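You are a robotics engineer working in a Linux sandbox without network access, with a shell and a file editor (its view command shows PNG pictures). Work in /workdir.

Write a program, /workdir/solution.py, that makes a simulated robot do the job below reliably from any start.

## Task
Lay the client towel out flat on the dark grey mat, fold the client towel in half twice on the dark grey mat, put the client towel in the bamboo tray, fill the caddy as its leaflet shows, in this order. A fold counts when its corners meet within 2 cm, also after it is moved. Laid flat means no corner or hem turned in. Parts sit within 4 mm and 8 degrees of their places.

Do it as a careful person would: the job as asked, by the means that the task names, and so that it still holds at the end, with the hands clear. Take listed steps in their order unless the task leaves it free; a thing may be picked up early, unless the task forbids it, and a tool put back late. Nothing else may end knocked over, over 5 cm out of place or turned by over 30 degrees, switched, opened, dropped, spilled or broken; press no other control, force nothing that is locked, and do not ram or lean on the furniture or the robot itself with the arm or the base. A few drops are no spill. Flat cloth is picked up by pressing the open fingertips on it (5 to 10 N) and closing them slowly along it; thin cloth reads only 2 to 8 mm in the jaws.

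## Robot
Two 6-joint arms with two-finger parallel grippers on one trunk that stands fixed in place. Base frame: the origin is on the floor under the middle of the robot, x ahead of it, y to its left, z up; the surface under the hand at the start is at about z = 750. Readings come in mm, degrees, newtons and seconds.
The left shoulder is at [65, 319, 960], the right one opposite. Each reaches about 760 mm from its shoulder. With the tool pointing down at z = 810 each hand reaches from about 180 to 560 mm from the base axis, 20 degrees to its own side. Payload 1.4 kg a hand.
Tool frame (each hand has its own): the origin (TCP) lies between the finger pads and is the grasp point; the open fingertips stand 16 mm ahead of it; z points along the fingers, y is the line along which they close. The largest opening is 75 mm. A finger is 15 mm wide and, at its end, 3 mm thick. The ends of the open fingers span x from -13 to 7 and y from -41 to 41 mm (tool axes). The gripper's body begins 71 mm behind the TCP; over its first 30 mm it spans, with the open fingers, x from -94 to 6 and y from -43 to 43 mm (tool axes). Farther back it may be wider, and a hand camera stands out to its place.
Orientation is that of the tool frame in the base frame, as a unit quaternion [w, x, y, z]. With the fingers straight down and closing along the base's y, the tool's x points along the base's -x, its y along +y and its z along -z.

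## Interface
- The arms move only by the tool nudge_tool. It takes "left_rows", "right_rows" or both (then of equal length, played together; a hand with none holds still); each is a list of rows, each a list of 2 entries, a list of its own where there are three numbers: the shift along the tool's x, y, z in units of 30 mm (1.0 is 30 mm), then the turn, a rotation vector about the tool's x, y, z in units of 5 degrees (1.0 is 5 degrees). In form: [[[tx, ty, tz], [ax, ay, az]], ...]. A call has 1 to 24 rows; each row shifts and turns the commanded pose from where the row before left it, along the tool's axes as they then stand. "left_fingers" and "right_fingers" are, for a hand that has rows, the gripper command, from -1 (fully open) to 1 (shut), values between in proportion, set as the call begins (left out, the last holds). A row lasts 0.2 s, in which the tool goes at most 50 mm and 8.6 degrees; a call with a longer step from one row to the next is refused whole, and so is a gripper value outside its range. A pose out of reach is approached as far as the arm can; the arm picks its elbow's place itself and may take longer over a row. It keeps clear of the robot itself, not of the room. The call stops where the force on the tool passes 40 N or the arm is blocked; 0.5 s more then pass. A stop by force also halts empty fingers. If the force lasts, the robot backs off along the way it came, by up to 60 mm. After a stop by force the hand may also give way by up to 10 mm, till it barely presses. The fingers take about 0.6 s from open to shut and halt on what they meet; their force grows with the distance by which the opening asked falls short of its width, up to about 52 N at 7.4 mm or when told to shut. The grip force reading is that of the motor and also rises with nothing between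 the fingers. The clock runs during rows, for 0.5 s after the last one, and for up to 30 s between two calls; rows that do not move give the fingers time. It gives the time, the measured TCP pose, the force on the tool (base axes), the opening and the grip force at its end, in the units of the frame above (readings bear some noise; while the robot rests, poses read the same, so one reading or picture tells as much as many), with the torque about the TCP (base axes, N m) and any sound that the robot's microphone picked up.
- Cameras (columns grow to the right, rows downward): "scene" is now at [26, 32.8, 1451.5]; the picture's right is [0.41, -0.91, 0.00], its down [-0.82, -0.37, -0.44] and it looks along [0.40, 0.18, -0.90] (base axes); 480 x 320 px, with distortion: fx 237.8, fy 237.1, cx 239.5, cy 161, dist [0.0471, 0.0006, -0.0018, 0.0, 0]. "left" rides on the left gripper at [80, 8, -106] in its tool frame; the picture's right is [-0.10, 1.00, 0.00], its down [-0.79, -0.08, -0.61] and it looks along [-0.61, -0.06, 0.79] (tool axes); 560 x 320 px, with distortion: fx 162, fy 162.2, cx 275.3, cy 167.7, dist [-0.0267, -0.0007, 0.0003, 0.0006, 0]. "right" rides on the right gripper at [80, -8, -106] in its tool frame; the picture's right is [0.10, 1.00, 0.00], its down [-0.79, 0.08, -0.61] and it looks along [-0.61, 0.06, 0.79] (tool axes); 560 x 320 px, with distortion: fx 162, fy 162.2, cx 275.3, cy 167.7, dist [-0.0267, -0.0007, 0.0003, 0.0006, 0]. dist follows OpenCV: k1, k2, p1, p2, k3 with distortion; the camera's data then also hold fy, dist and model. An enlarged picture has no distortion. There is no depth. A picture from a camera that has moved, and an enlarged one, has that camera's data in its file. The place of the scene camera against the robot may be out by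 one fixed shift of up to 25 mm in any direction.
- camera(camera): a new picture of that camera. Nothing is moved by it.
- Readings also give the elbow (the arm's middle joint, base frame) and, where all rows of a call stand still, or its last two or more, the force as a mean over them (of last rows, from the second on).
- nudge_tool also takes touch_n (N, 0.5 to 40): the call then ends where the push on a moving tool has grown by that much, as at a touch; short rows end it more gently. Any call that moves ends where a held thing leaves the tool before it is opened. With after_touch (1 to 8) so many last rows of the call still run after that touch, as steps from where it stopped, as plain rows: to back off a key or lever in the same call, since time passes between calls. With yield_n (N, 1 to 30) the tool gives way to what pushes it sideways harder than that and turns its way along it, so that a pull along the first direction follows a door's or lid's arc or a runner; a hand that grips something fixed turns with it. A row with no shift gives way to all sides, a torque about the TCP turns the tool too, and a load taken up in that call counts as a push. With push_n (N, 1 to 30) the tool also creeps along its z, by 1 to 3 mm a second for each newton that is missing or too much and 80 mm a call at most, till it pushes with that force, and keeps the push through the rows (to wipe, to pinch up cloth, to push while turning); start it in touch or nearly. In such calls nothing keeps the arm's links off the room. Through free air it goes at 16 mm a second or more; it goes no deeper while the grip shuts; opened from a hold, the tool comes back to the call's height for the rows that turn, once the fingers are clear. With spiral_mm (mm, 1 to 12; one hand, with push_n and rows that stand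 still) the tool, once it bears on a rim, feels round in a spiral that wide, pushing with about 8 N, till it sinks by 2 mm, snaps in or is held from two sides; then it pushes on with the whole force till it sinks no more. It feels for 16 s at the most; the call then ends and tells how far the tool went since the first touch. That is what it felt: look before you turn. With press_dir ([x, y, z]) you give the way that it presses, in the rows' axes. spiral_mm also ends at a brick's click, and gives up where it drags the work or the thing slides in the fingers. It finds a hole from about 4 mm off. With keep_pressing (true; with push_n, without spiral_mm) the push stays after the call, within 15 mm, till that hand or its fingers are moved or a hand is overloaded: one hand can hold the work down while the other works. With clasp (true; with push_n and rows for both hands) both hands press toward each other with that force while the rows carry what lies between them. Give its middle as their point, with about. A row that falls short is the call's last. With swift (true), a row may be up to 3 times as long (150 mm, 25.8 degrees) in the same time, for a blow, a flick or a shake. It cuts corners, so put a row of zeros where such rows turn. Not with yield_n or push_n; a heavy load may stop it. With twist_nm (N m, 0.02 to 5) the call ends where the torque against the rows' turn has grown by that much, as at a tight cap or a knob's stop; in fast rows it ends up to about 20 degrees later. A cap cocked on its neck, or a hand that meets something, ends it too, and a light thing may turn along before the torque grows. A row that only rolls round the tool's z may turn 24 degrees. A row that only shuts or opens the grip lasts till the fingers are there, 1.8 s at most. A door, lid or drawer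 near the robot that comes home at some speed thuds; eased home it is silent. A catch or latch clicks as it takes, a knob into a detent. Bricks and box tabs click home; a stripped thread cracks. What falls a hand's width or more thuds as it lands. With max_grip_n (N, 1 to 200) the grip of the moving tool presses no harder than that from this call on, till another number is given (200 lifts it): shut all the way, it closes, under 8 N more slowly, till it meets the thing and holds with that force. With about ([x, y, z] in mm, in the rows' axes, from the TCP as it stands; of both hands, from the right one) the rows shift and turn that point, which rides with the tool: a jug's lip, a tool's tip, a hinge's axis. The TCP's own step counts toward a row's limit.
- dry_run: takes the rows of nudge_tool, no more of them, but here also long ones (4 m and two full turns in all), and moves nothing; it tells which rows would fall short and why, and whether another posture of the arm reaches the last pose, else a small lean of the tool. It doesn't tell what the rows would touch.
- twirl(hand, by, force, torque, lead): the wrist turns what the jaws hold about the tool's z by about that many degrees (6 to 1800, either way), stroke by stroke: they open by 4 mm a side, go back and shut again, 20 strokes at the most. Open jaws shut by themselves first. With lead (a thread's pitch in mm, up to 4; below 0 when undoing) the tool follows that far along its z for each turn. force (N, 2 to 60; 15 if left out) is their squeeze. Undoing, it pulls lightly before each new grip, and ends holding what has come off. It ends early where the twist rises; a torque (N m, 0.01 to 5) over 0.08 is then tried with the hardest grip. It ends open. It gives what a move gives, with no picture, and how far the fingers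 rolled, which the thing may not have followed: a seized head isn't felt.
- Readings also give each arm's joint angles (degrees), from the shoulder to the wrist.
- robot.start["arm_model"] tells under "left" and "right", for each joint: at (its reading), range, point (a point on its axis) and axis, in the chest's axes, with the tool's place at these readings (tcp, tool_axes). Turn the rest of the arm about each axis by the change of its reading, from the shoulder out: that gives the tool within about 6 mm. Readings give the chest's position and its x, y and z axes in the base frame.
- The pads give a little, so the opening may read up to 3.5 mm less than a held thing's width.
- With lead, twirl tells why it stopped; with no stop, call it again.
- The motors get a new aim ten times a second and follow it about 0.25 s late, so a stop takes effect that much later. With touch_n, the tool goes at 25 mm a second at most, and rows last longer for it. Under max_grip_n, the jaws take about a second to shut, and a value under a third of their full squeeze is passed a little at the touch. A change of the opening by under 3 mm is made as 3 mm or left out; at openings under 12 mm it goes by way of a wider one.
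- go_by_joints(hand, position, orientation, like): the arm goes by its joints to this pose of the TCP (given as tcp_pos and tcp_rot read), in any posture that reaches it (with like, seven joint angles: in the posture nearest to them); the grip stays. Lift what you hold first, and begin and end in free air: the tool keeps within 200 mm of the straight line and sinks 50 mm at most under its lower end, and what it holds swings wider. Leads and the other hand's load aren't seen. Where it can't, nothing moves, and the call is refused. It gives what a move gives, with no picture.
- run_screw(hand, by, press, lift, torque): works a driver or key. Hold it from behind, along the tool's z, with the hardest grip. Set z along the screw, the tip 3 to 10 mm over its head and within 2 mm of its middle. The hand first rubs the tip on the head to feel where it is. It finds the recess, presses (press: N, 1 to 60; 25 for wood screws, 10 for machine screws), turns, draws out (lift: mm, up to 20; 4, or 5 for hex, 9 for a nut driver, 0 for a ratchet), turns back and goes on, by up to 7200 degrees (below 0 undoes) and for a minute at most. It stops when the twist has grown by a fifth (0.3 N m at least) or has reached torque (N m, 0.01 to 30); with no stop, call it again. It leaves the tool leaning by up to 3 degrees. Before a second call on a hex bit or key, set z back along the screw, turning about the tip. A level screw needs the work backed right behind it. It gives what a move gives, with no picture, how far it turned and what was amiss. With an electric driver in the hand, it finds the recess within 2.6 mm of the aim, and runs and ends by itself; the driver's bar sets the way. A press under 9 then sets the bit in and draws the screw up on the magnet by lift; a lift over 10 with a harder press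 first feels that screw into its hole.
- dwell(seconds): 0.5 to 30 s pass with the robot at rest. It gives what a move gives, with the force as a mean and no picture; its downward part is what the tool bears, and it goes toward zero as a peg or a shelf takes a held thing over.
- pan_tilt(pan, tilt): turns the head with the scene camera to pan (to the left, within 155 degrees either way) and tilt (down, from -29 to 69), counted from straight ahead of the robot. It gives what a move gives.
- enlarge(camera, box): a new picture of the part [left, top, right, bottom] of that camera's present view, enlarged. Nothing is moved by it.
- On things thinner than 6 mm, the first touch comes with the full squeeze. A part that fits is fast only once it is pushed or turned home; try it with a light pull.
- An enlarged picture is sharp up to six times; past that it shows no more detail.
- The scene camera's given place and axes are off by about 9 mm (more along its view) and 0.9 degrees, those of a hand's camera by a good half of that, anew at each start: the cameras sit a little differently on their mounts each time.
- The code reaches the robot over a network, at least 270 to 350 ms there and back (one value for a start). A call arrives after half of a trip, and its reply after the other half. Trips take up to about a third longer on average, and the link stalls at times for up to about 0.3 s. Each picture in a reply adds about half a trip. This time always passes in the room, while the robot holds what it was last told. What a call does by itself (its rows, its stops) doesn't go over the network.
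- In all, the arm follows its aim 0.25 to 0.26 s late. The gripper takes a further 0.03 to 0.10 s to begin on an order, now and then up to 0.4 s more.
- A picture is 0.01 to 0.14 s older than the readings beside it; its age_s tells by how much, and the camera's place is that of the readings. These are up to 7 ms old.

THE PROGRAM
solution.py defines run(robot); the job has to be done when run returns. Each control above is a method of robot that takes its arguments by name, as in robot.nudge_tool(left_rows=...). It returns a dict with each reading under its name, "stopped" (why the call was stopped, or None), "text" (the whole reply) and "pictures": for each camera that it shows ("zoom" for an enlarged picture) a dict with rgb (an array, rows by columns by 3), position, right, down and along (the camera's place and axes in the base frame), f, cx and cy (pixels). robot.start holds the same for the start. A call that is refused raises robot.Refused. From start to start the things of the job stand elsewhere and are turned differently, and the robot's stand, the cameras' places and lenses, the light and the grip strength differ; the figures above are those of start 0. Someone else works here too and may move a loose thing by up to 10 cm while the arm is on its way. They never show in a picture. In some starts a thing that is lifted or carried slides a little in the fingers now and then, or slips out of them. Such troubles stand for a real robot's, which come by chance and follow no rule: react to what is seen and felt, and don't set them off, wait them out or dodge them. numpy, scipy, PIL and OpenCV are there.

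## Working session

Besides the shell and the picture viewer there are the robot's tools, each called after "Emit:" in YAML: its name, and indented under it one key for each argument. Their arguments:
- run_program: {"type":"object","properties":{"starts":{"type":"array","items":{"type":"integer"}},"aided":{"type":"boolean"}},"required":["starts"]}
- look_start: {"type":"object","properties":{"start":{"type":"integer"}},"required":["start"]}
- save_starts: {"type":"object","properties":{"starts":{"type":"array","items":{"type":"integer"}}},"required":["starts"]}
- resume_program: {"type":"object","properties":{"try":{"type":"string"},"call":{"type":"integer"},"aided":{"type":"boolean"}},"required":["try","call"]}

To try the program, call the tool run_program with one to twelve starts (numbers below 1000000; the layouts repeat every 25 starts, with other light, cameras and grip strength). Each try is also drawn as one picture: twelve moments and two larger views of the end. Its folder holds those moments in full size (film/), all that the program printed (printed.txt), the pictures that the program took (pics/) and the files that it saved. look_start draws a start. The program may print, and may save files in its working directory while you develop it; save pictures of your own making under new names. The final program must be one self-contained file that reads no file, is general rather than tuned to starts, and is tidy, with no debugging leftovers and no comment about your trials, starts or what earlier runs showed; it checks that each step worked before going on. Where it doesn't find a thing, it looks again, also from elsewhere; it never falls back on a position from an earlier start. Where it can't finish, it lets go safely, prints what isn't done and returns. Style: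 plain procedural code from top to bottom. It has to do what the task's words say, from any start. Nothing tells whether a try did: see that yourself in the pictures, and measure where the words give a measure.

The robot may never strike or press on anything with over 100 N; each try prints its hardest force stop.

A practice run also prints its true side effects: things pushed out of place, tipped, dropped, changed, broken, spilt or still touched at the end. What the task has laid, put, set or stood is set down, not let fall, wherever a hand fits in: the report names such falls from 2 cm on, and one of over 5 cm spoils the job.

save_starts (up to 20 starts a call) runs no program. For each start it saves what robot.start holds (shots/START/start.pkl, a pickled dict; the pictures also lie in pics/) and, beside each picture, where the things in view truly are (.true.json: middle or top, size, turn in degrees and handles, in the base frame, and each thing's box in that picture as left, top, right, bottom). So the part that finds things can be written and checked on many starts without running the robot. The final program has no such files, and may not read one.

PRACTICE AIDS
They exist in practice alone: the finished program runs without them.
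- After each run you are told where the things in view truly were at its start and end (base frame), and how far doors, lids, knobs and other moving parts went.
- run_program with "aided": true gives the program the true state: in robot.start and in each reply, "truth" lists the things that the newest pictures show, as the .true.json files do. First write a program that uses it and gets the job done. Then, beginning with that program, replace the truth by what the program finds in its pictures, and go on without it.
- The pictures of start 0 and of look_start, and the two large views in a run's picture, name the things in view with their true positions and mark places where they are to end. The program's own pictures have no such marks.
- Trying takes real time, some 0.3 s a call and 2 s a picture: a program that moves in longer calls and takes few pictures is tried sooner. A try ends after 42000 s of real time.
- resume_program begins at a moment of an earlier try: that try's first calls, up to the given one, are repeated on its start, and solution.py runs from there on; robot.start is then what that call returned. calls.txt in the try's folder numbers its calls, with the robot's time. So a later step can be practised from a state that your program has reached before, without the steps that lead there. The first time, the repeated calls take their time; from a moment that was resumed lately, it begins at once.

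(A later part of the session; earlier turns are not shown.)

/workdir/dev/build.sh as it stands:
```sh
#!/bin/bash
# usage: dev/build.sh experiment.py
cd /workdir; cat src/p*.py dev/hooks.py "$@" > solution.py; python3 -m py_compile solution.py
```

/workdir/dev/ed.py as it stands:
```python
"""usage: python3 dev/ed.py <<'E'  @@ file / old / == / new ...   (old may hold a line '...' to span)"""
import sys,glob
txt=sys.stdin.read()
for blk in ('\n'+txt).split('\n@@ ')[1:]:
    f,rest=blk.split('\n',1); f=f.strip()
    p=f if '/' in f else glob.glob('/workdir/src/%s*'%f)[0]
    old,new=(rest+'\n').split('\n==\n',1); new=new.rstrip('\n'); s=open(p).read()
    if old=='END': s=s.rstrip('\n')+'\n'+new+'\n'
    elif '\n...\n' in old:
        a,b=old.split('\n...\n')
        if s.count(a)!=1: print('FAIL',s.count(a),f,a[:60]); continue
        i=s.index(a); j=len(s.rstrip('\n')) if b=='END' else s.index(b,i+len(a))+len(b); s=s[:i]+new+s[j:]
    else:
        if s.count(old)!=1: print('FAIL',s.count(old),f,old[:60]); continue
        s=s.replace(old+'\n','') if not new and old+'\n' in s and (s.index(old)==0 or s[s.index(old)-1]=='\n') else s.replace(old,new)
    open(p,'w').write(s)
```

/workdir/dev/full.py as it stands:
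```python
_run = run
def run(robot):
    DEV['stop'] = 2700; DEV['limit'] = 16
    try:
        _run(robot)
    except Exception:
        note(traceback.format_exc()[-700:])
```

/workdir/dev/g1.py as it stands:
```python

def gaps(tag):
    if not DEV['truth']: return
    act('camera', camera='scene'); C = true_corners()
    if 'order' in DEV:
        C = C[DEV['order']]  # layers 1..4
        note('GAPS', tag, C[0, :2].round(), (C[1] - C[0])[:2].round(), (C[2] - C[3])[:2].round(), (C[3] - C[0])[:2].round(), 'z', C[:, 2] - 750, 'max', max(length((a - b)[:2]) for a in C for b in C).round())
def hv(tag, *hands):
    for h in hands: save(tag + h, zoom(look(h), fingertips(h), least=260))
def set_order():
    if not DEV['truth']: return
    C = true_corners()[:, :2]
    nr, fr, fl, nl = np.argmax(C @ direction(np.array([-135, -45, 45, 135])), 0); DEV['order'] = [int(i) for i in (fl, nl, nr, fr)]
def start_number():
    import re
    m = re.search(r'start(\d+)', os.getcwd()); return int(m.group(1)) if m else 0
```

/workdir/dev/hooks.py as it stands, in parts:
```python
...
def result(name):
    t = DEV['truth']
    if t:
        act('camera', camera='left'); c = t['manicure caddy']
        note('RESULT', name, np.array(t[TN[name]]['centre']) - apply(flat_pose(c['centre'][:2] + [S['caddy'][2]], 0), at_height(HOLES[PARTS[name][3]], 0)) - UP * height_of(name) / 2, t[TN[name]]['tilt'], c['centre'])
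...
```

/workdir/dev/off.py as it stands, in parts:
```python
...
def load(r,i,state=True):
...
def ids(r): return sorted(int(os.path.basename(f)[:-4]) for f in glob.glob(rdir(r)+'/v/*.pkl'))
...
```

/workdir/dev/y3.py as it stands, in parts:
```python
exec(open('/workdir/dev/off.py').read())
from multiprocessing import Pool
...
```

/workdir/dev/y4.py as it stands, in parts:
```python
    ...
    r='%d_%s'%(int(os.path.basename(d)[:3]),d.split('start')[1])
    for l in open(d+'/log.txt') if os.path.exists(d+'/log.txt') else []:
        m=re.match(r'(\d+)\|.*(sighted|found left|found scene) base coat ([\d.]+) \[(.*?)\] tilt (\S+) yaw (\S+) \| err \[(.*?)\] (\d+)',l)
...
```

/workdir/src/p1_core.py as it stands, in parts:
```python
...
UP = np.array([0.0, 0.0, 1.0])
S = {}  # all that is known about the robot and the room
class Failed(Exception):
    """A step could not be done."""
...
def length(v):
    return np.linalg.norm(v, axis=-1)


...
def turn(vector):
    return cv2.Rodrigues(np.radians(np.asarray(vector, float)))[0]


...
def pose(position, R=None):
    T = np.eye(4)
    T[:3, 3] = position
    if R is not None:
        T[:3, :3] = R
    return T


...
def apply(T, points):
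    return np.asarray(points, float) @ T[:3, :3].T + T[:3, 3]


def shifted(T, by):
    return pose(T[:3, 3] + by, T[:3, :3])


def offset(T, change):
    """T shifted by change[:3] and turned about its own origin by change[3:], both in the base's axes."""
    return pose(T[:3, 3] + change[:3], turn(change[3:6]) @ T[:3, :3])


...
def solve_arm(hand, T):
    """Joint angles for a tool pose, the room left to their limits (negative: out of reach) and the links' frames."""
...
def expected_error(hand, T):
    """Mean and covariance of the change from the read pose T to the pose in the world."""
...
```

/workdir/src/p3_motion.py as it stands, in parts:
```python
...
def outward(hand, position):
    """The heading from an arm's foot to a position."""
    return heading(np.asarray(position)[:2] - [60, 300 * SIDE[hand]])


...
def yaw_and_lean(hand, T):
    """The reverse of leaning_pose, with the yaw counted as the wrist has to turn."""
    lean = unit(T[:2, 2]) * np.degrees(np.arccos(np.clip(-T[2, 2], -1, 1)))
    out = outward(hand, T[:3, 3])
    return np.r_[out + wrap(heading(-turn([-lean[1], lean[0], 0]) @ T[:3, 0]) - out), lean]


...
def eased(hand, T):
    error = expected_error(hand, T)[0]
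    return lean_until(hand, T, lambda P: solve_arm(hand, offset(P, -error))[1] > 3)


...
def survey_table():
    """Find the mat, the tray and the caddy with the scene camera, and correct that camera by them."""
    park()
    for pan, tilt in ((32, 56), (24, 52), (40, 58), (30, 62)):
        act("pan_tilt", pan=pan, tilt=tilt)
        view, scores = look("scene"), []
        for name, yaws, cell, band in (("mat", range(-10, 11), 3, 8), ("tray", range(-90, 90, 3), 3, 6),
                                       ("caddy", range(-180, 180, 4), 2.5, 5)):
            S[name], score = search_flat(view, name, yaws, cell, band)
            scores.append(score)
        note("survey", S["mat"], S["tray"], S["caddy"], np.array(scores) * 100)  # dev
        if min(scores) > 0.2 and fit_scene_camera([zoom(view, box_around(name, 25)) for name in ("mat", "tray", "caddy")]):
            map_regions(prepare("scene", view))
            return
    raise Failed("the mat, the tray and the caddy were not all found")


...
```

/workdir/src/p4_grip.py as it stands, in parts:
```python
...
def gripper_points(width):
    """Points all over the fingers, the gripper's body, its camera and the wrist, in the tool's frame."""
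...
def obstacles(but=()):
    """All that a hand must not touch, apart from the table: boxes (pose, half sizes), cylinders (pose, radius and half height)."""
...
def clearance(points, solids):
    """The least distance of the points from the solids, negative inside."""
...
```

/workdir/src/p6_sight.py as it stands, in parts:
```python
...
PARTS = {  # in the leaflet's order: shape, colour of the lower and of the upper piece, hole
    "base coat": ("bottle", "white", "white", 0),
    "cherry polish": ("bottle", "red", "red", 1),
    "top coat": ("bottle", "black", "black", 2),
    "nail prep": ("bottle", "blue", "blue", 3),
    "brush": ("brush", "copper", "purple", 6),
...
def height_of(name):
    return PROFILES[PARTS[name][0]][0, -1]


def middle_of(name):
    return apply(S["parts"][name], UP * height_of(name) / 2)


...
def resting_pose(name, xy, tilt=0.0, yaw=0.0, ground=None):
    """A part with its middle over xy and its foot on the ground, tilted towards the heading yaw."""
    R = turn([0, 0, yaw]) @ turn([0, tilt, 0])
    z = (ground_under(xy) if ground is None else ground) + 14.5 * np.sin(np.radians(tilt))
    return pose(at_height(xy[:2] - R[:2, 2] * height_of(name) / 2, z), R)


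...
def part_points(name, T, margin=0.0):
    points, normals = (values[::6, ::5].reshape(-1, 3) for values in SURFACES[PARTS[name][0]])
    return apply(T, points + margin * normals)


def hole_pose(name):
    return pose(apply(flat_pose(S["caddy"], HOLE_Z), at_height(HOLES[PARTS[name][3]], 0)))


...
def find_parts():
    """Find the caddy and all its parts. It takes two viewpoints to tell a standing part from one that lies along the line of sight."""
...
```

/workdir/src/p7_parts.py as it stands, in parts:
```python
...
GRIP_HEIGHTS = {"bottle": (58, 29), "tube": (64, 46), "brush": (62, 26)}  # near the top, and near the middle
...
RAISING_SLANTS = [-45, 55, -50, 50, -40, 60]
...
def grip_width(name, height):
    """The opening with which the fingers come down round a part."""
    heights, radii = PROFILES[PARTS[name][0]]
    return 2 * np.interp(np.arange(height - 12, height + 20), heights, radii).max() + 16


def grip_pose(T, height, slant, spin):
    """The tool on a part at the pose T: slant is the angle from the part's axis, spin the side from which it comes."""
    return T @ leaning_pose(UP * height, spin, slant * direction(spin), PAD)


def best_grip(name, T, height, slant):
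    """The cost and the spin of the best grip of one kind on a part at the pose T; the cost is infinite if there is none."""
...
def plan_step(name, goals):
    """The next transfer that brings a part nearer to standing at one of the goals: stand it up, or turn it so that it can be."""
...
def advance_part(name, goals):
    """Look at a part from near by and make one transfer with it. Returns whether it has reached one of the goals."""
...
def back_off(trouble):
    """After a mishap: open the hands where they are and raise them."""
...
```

```bash
cd /workdir && cat > dev/y5.py <<'E'
exec(open('/workdir/dev/off.py').read())
import re
from multiprocessing import Pool
cv2.setNumThreads(1)
def job(d):
    r='%d_%s'%(int(os.path.basename(d)[:3]),d.split('start')[1]); parts={}; last=0
    for l in open(d+'/log.txt'):
        m=re.match(r'(\d+)\|\S+ found (?:scene |left )?(.*?) ([\d.]+) \[(.*?)\] tilt (\S+) yaw (\S+) \| err \[(.*?)\]',l)
        if m and m.group(2) not in parts and length(np.array(m.group(7).split(),float))<12:
            mid=np.array(m.group(4).split(),float); R=turn([0,0,float(m.group(6))])@turn([0,float(m.group(5)),0]); parts[m.group(2)]=pose(mid-R[:,2]*height_of(m.group(2))/2,R); last=int(m.group(1))
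    load(r,max(i for i in ids(r) if i<=last)); S['parts']=parts; S['heap']=None; o=[]
    for name in PARTS:
        if name not in parts: o.append('?'); continue
        g=hole_pose(name)
        for k in range(5):
            p=plan_step(name,[g])
            if p is None: o.append('NONE %s %d %s'%(name,k,middle_of(name))); break
            S['parts'][name]=p['goal']
            if p['goal'] is g: o.append(str(k+1)); break
        else: o.append('LOOP '+name)
    return r,int(r.split('_')[1])%25,' '.join(o)
D={}
for d in sorted(glob.glob('/workdir/runs/08[023]_*')):
    if 'found' in open(d+'/log.txt').read().replace('not all found',''): D[int(d.split('start')[1])%25]=d
for x in Pool(4).map(job,[D[k] for k in sorted(D)]+['/workdir/runs/080_start119']): print(*x)
E
time OMP_NUM_THREADS=1 OPENBLAS_NUM_THREADS=1 python3 dev/y5.py; nproc
```

```text
82_125 0 1 1 1 1 3 1 2
83_126 1 1 2 1 1 1 NONE hand cream 0 [451.8 740.6 763.9] 1
82_127 2 1 2 2 1 1 1 1
83_128 3 1 1 1 1 2 1 1
82_129 4 1 1 1 2 1 1 2
82_130 5 1 1 1 1 1 1 1
83_131 6 1 3 1 1 1 1 1
80_107 7 1 1 1 1 3 ? 1
82_133 8 3 1 1 1 2 1 1
83_134 9 1 1 1 1 1 1 1
83_135 10 1 3 1 1 1 1 1
83_136 11 1 1 1 1 1 1 1
83_137 12 1 1 3 1 1 1 1
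83_138 13 ? 1 1 3 1 2 3
80_114 14 2 1 1 1 1 1 1
80_115 15 1 1 1 1 1 1 1
83_141 16 1 1 1 3 1 1 3
82_142 17 1 3 3 1 1 3 1
80_118 18 1 1 3 1 1 2 1
82_144 19 1 1 3 1 1 1 1
80_120 20 1 1 1 1 1 1 1
80_121 21 3 1 1 1 1 1 1
80_122 22 1 1 1 1 3 1 1
80_123 23 1 1 1 1 3 1 1
83_149 24 1 1 1 1 3 1 1
80_119 19 1 1 3 1 1 1 1
2
real	1m0.215s
user	1m51.110s
sys	0m0.140s
```

```bash
cd /workdir && cat > dev/y6.py <<'E'
src=open('/workdir/dev/y5.py').read()
exec(src[:src.index('    for name in PARTS:\n        if name not in parts')])
for d,name in (('083_start126','hand cream'),('080_start119','top coat')):
    job('/workdir/runs/'+d); T=S['parts'][name]; print(name,T[:3,3],T[:3,2],S['stand'])
    for h in (10,16,22,29,36,46,58,64,72):
        o=[]
        for sl in range(-150,151,10):
            c,sp=best_grip(name,T,h,sl)
            if c<1e9: o.append('%d/%d:%d'%(sl,sp,c))
        print(h,o)
    for h in (16,29,46):
      for sl in (90,100,110,120,130,140,-110,-120,-130):
        for sp in list(range(330,390,5))+list(range(150,210,5)):
            G=grip_pose(T,h,sl,sp); P=gripper_points(grip_width(name,h)); H=apply(G,P); e=expected_error('left',eased('left',G))[0] if G[2,2]<0 else 0*UP.repeat(2)
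            room=min(solve_arm("left", offset(shifted(G, lift * UP), -e))[1] for lift in (-5, 45))
            if room>0 and H[:,2].min()>745 and name=='hand cream': print(h,sl,sp,'room %.0f low %.1f gap %.1f'%(room,H[:,2].min()-750,clearance(H,obstacles([name]))),yaw_and_lean('left',G))
E
python3 dev/y6.py 2>&1 | head -50
```

```text
hand cream [449.6 698.2 764.5] [ 0.1  1.  -0. ] -9.632588617905121
10 ['120/0:16', '130/0:9']
16 ['120/350:22', '130/0:9']
22 ['120/350:23', '130/0:9']
29 ['120/350:25', '130/0:10']
36 ['120/350:26', '130/0:11']
46 ['120/350:32', '130/0:12']
58 ['130/0:18']
64 ['130/350:31']
72 ['130/350:31']
16 110 340 room 23 low -4.6 gap 15.3 [90.7 20.1 18.6]
16 110 345 room 10 low -2.8 gap 22.1 [89.8 15.4 18.7]
16 120 345 room 43 low -3.2 gap 19.5 [91.1 15.1 28.8]
16 120 350 room 29 low -1.3 gap 20.8 [89.8 10.6 28.8]
16 120 355 room 16 low 0.8 gap 20.2 [88.4  6.  29. ]
16 120 360 room 2 low 3.0 gap 18.9 [87.   1.5 29.2]
16 130 345 room 61 low -3.3 gap 7.1 [92.6 14.5 38.9]
16 130 350 room 59 low -1.4 gap 7.0 [90.7 10.3 38.9]
16 130 355 room 47 low 0.7 gap 7.8 [88.9  6.2 39. ]
16 130 360 room 33 low 2.9 gap 9.1 [87.   2.1 39.1]
16 130 365 room 20 low 0.7 gap 7.3 [85.1 -2.1 39.4]
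16 130 370 room 6 low -1.4 gap 5.4 [83.3 -6.2 39.8]
16 140 340 room 64 low -5.0 gap -15.3 [96.5 17.1 49.2]
16 140 345 room 63 low -3.1 gap -15.3 [94.1 13.5 49. ]
16 140 350 room 60 low -1.2 gap -15.3 [91.7  9.9 49. ]
16 140 355 room 56 low 0.9 gap -15.3 [89.4  6.2 49. ]
16 140 360 room 53 low 3.1 gap -15.3 [87.   2.6 49.1]
16 140 365 room 50 low 0.9 gap -15.3 [84.6 -1.1 49.4]
16 140 370 room 39 low -1.2 gap -15.3 [82.3 -4.7 49.7]
16 140 375 room 26 low -3.1 gap -15.3 [79.9 -8.3 50.2]
16 140 380 room 14 low -5.0 gap -15.3 [ 77.5 -11.9  50.7]
29 110 340 room 13 low -4.8 gap 18.3 [90.7 20.1 18.6]
29 110 345 room 0 low -2.9 gap 26.7 [89.8 15.4 18.7]
29 120 345 room 33 low -3.4 gap 23.8 [91.1 15.1 28.8]
29 120 350 room 20 low -1.4 gap 28.8 [89.8 10.6 28.8]
29 120 355 room 6 low 0.6 gap 30.6 [88.4  6.  29. ]
29 130 345 room 59 low -3.5 gap 4.7 [92.6 14.5 38.9]
29 130 350 room 51 low -1.6 gap 5.5 [90.7 10.3 38.9]
29 130 355 room 38 low 0.5 gap 7.1 [88.9  6.2 39. ]
29 130 360 room 25 low 2.7 gap 8.9 [87.   2.1 39.1]
29 130 365 room 11 low 0.5 gap 7.1 [85.1 -2.1 39.4]
29 140 345 room 61 low -3.3 gap -15.5 [94.1 13.5 49. ]
29 140 350 room 60 low -1.3 gap -15.5 [91.7  9.9 49. ]
29 140 355 room 57 low 0.7 gap -15.5 [89.4  6.2 49. ]
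29 140 360 room 54 low 2.9 gap -15.5 [87.   2.6 49.1]
29 140 365 room 43 low 0.7 gap -15.5 [84.6 -1.1 49.4]
29 140 370 room 31 low -1.3 gap -15.5 [82.3 -4.7 49.7]
29 140 375 room 19 low -3.3 gap -15.5 [79.9 -8.3 50.2]
46 120 345 room 20 low -3.4 gap 26.3 [91.1 15.1 28.8]
46 120 350 room 7 low -1.5 gap 29.1 [89.8 10.6 28.8]
```

```bash
cd /workdir && python3 dev/ed.py <<'E'
@@ p7
    """Poses in which a part can be laid down so that it can then be stood up."""
...
                yield T
==
    """Poses in which a part can be laid down, first those from which it can then be stood up."""
    others = []
    for spot in spots:
        for yaw in outward("left", spot) + np.array([-105, 105, -90, 90, -135, 135, 180, -60, 60, -30, 30, 0]):
            T = resting_pose(name, spot, 90, yaw)
            if clearance(part_points(name, T), obstacles([name])) < 10:
                continue
            if any(best_grip(name, T, GRIP_HEIGHTS[PARTS[name][0]][1], slant)[0] < 30 for slant in RAISING_SLANTS):
                yield T
            else:
                others.append(T)
    yield from others
@@ p7
for _ in range(5)):
                    raise Failed("the %s could not
==
for _ in range(6)):
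                    raise Failed("the %s could not
@@ p9
    except Failed as trouble:
        back_off(trouble)
        print("Giving up:", " and ".join(undone) + ".")
==
    except Failed as trouble:
        back_off(trouble)
        print("Giving up:", " and ".join(undone) + ".")
@@ p7
    print("Looking again, because", trouble)
==
    print("Trouble:", trouble)
E
grep -n "Looking again" src/*.py; OMP_NUM_THREADS=1 OPENBLAS_NUM_THREADS=1 python3 dev/y5.py | grep -E "NONE|LOOP|126"; sed -n 274,313p src/p5_towel.py; cat dev/sum.py
```

```text
83_126 1 1 2 1 1 1 NONE hand cream 0 [451.8 740.6 763.9] 1
        lasts[hand] = aloft(hand, end, 0, -90 * SIDE[hand]) if last is None else last
        note("hem end", hand, last is None, yaw_and_lean(hand, lasts[hand]))  # dev
    lay_out(lasts, [(-270, 283), (-215, 250), (-55, 60), (0, 28), (0, 16)])
    smooth_down(SIDE, 46, (27, 0))


def put_towel_down(trouble):
    """After a mishap: lay down on the mat what the hands still hold of the towel."""
    hands = [hand for hand in SIDE if holds_cloth(hand) and fingertips(hand)[2] > TABLE_Z + 40]
    if hands:
        height = min(fingertips(hand)[2] for hand in hands) - TABLE_Z
        rows = {"right": work_edge() + 130, "left": work_edge() + 330}
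        with suppress(Failed):
            move({hand: [aloft(hand, (x, rows[hand]), z, 20) for x, z in ((400, min(height, 350)), (280, 25))] for hand in hands}, step=16)
    back_off(trouble)


def spread_towel():
    """Lay the towel out flat on the mat. Gives it as it is seen there."""
    hem_tries, mishaps, poses = 0, 0, None
    for _ in range(22):
        park()
        towel = see_towel("state")
        if lies_flat(towel):
            set_order(); tw("FLAT"); checkpoint("flat")  # dev
            return towel
        hems = free_hems(towel) if towel["share"] > (0.7 if hem_tries else 0.35) and hem_tries < 6 else []
        note("hems", [(round(s, 2), a["at"].round(), b["at"].round()) for s, a, b, _ in hems[:3]])  # dev
        hem_tries = hem_tries + 1 if hems and hems[0][0] > 0.3 else 0
        try:
            if not hem_tries:
                spread_by_diagonal(towel, mishaps)
                continue
            _, right, left, far = max(hems, key=lambda hem: hem[0] + 0.3 * hem[3])
            poses = ridge_poses(towel["outline"], right["at"], left["at"]) if far and towel["share"] > 0.7 and not poses else None
            note("LAY", "hem" if poses else "corners", far)  # dev
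            if poses:
                spread_by_hem(poses)
            else:
                spread_by_corners(right, left)
import sys,glob,re,numpy as np
for d in sorted(glob.glob('/workdir/runs/%03d_*'%int(sys.argv[1]))):
    if len(sys.argv)>2 and d.split('start')[1] not in sys.argv[2:]: continue
    L=open(d+'/log.txt').read().split('\n'); o=[]; lay=None; side=''
    for i,l in enumerate(L):
        m=re.match(r'(\d+)\|(\d+)s\s+(.*)',l)
        if not m: continue
        t=m.group(3); a=[np.array(x.split(),float) for x in re.findall(r'\[([-\d. ]+)\]',t)]
        if t.startswith('FLAT?'):
            if lay: o.append(lay+('' if lay=='D' else '%d/%d'%(a[1][0],a[1][2])+('' if 'False' not in t else '!')))
            lay='D'
        if t.startswith('LAY'): lay=t[4].upper()
        if t.startswith('CHECKPOINT') and t.split()[1] in ('flat','home','clear'): o.append('<%s %s>'%(t.split()[1],m.group(2))); lay=None
        if t.startswith('CORNERS'):
            g=re.search(r'max ([\d.]+)',L[i+1]); o.append('%s%d'%('m' if 'left' in t else 't',float(t.split()[-1]))+('(%d)'%float(g.group(1)) if g else ''))
        if t.startswith('TROUBLE'): o.append('X')
    print(d.split('start')[1],*o)
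```

```bash
cd /workdir && python3 dev/ed.py <<'E'
@@ p7
def fill_caddy():
...
    raise Failed("not in the caddy: "
==
def next_part(efforts):
    """Lying parts are stood up first, while the empty caddy leaves the most room. Then the leaflet's order holds."""
    names = sorted(set(S["parts"]) - S["placed"], key=lambda name: (efforts[name] // 9, stands(name), list(PARTS).index(name)))
    return next((name for name in names if plan_step(name, [hole_pose(name)])), names[0] if names else None)


def fill_caddy():
    efforts = dict.fromkeys(PARTS, 0)
    for _ in range(16):
        find_parts()
        if len(S["placed"]) == len(PARTS):
            return
        while (name := next_part(efforts)) and efforts[name] < 36:
            efforts[name] += 1
            try:
                if advance_part(name, [hole_pose(name)]):
                    S["placed"].add(name)
                    result(name)  # dev
            except Failed as trouble:
                efforts[name] += 2
                back_off(trouble)
                break
    raise Failed("not in the caddy: "
@@ p7
    if S["parts"][name][2, 2] > 0.95:
        return plan_transfer
==
    if stands(name):
        return plan_transfer
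@@ p7
(235 if S["parts"][name][2, 2] > 0.95 else 265)
==
(235 if stands(name) else 265)
@@ p6
def beyond_edge(
==
def stands(name):
    return S["parts"][name][2, 2] > 0.95


def beyond_edge(
E
sed -i "s/DEV\['stop'\] = 2700; DEV\['limit'\] = 16/DEV['stop'] = 2900; DEV['limit'] = 16/" dev/full.py; dev/build.sh dev/g1.py dev/full.py
```

```text
(no output)
```

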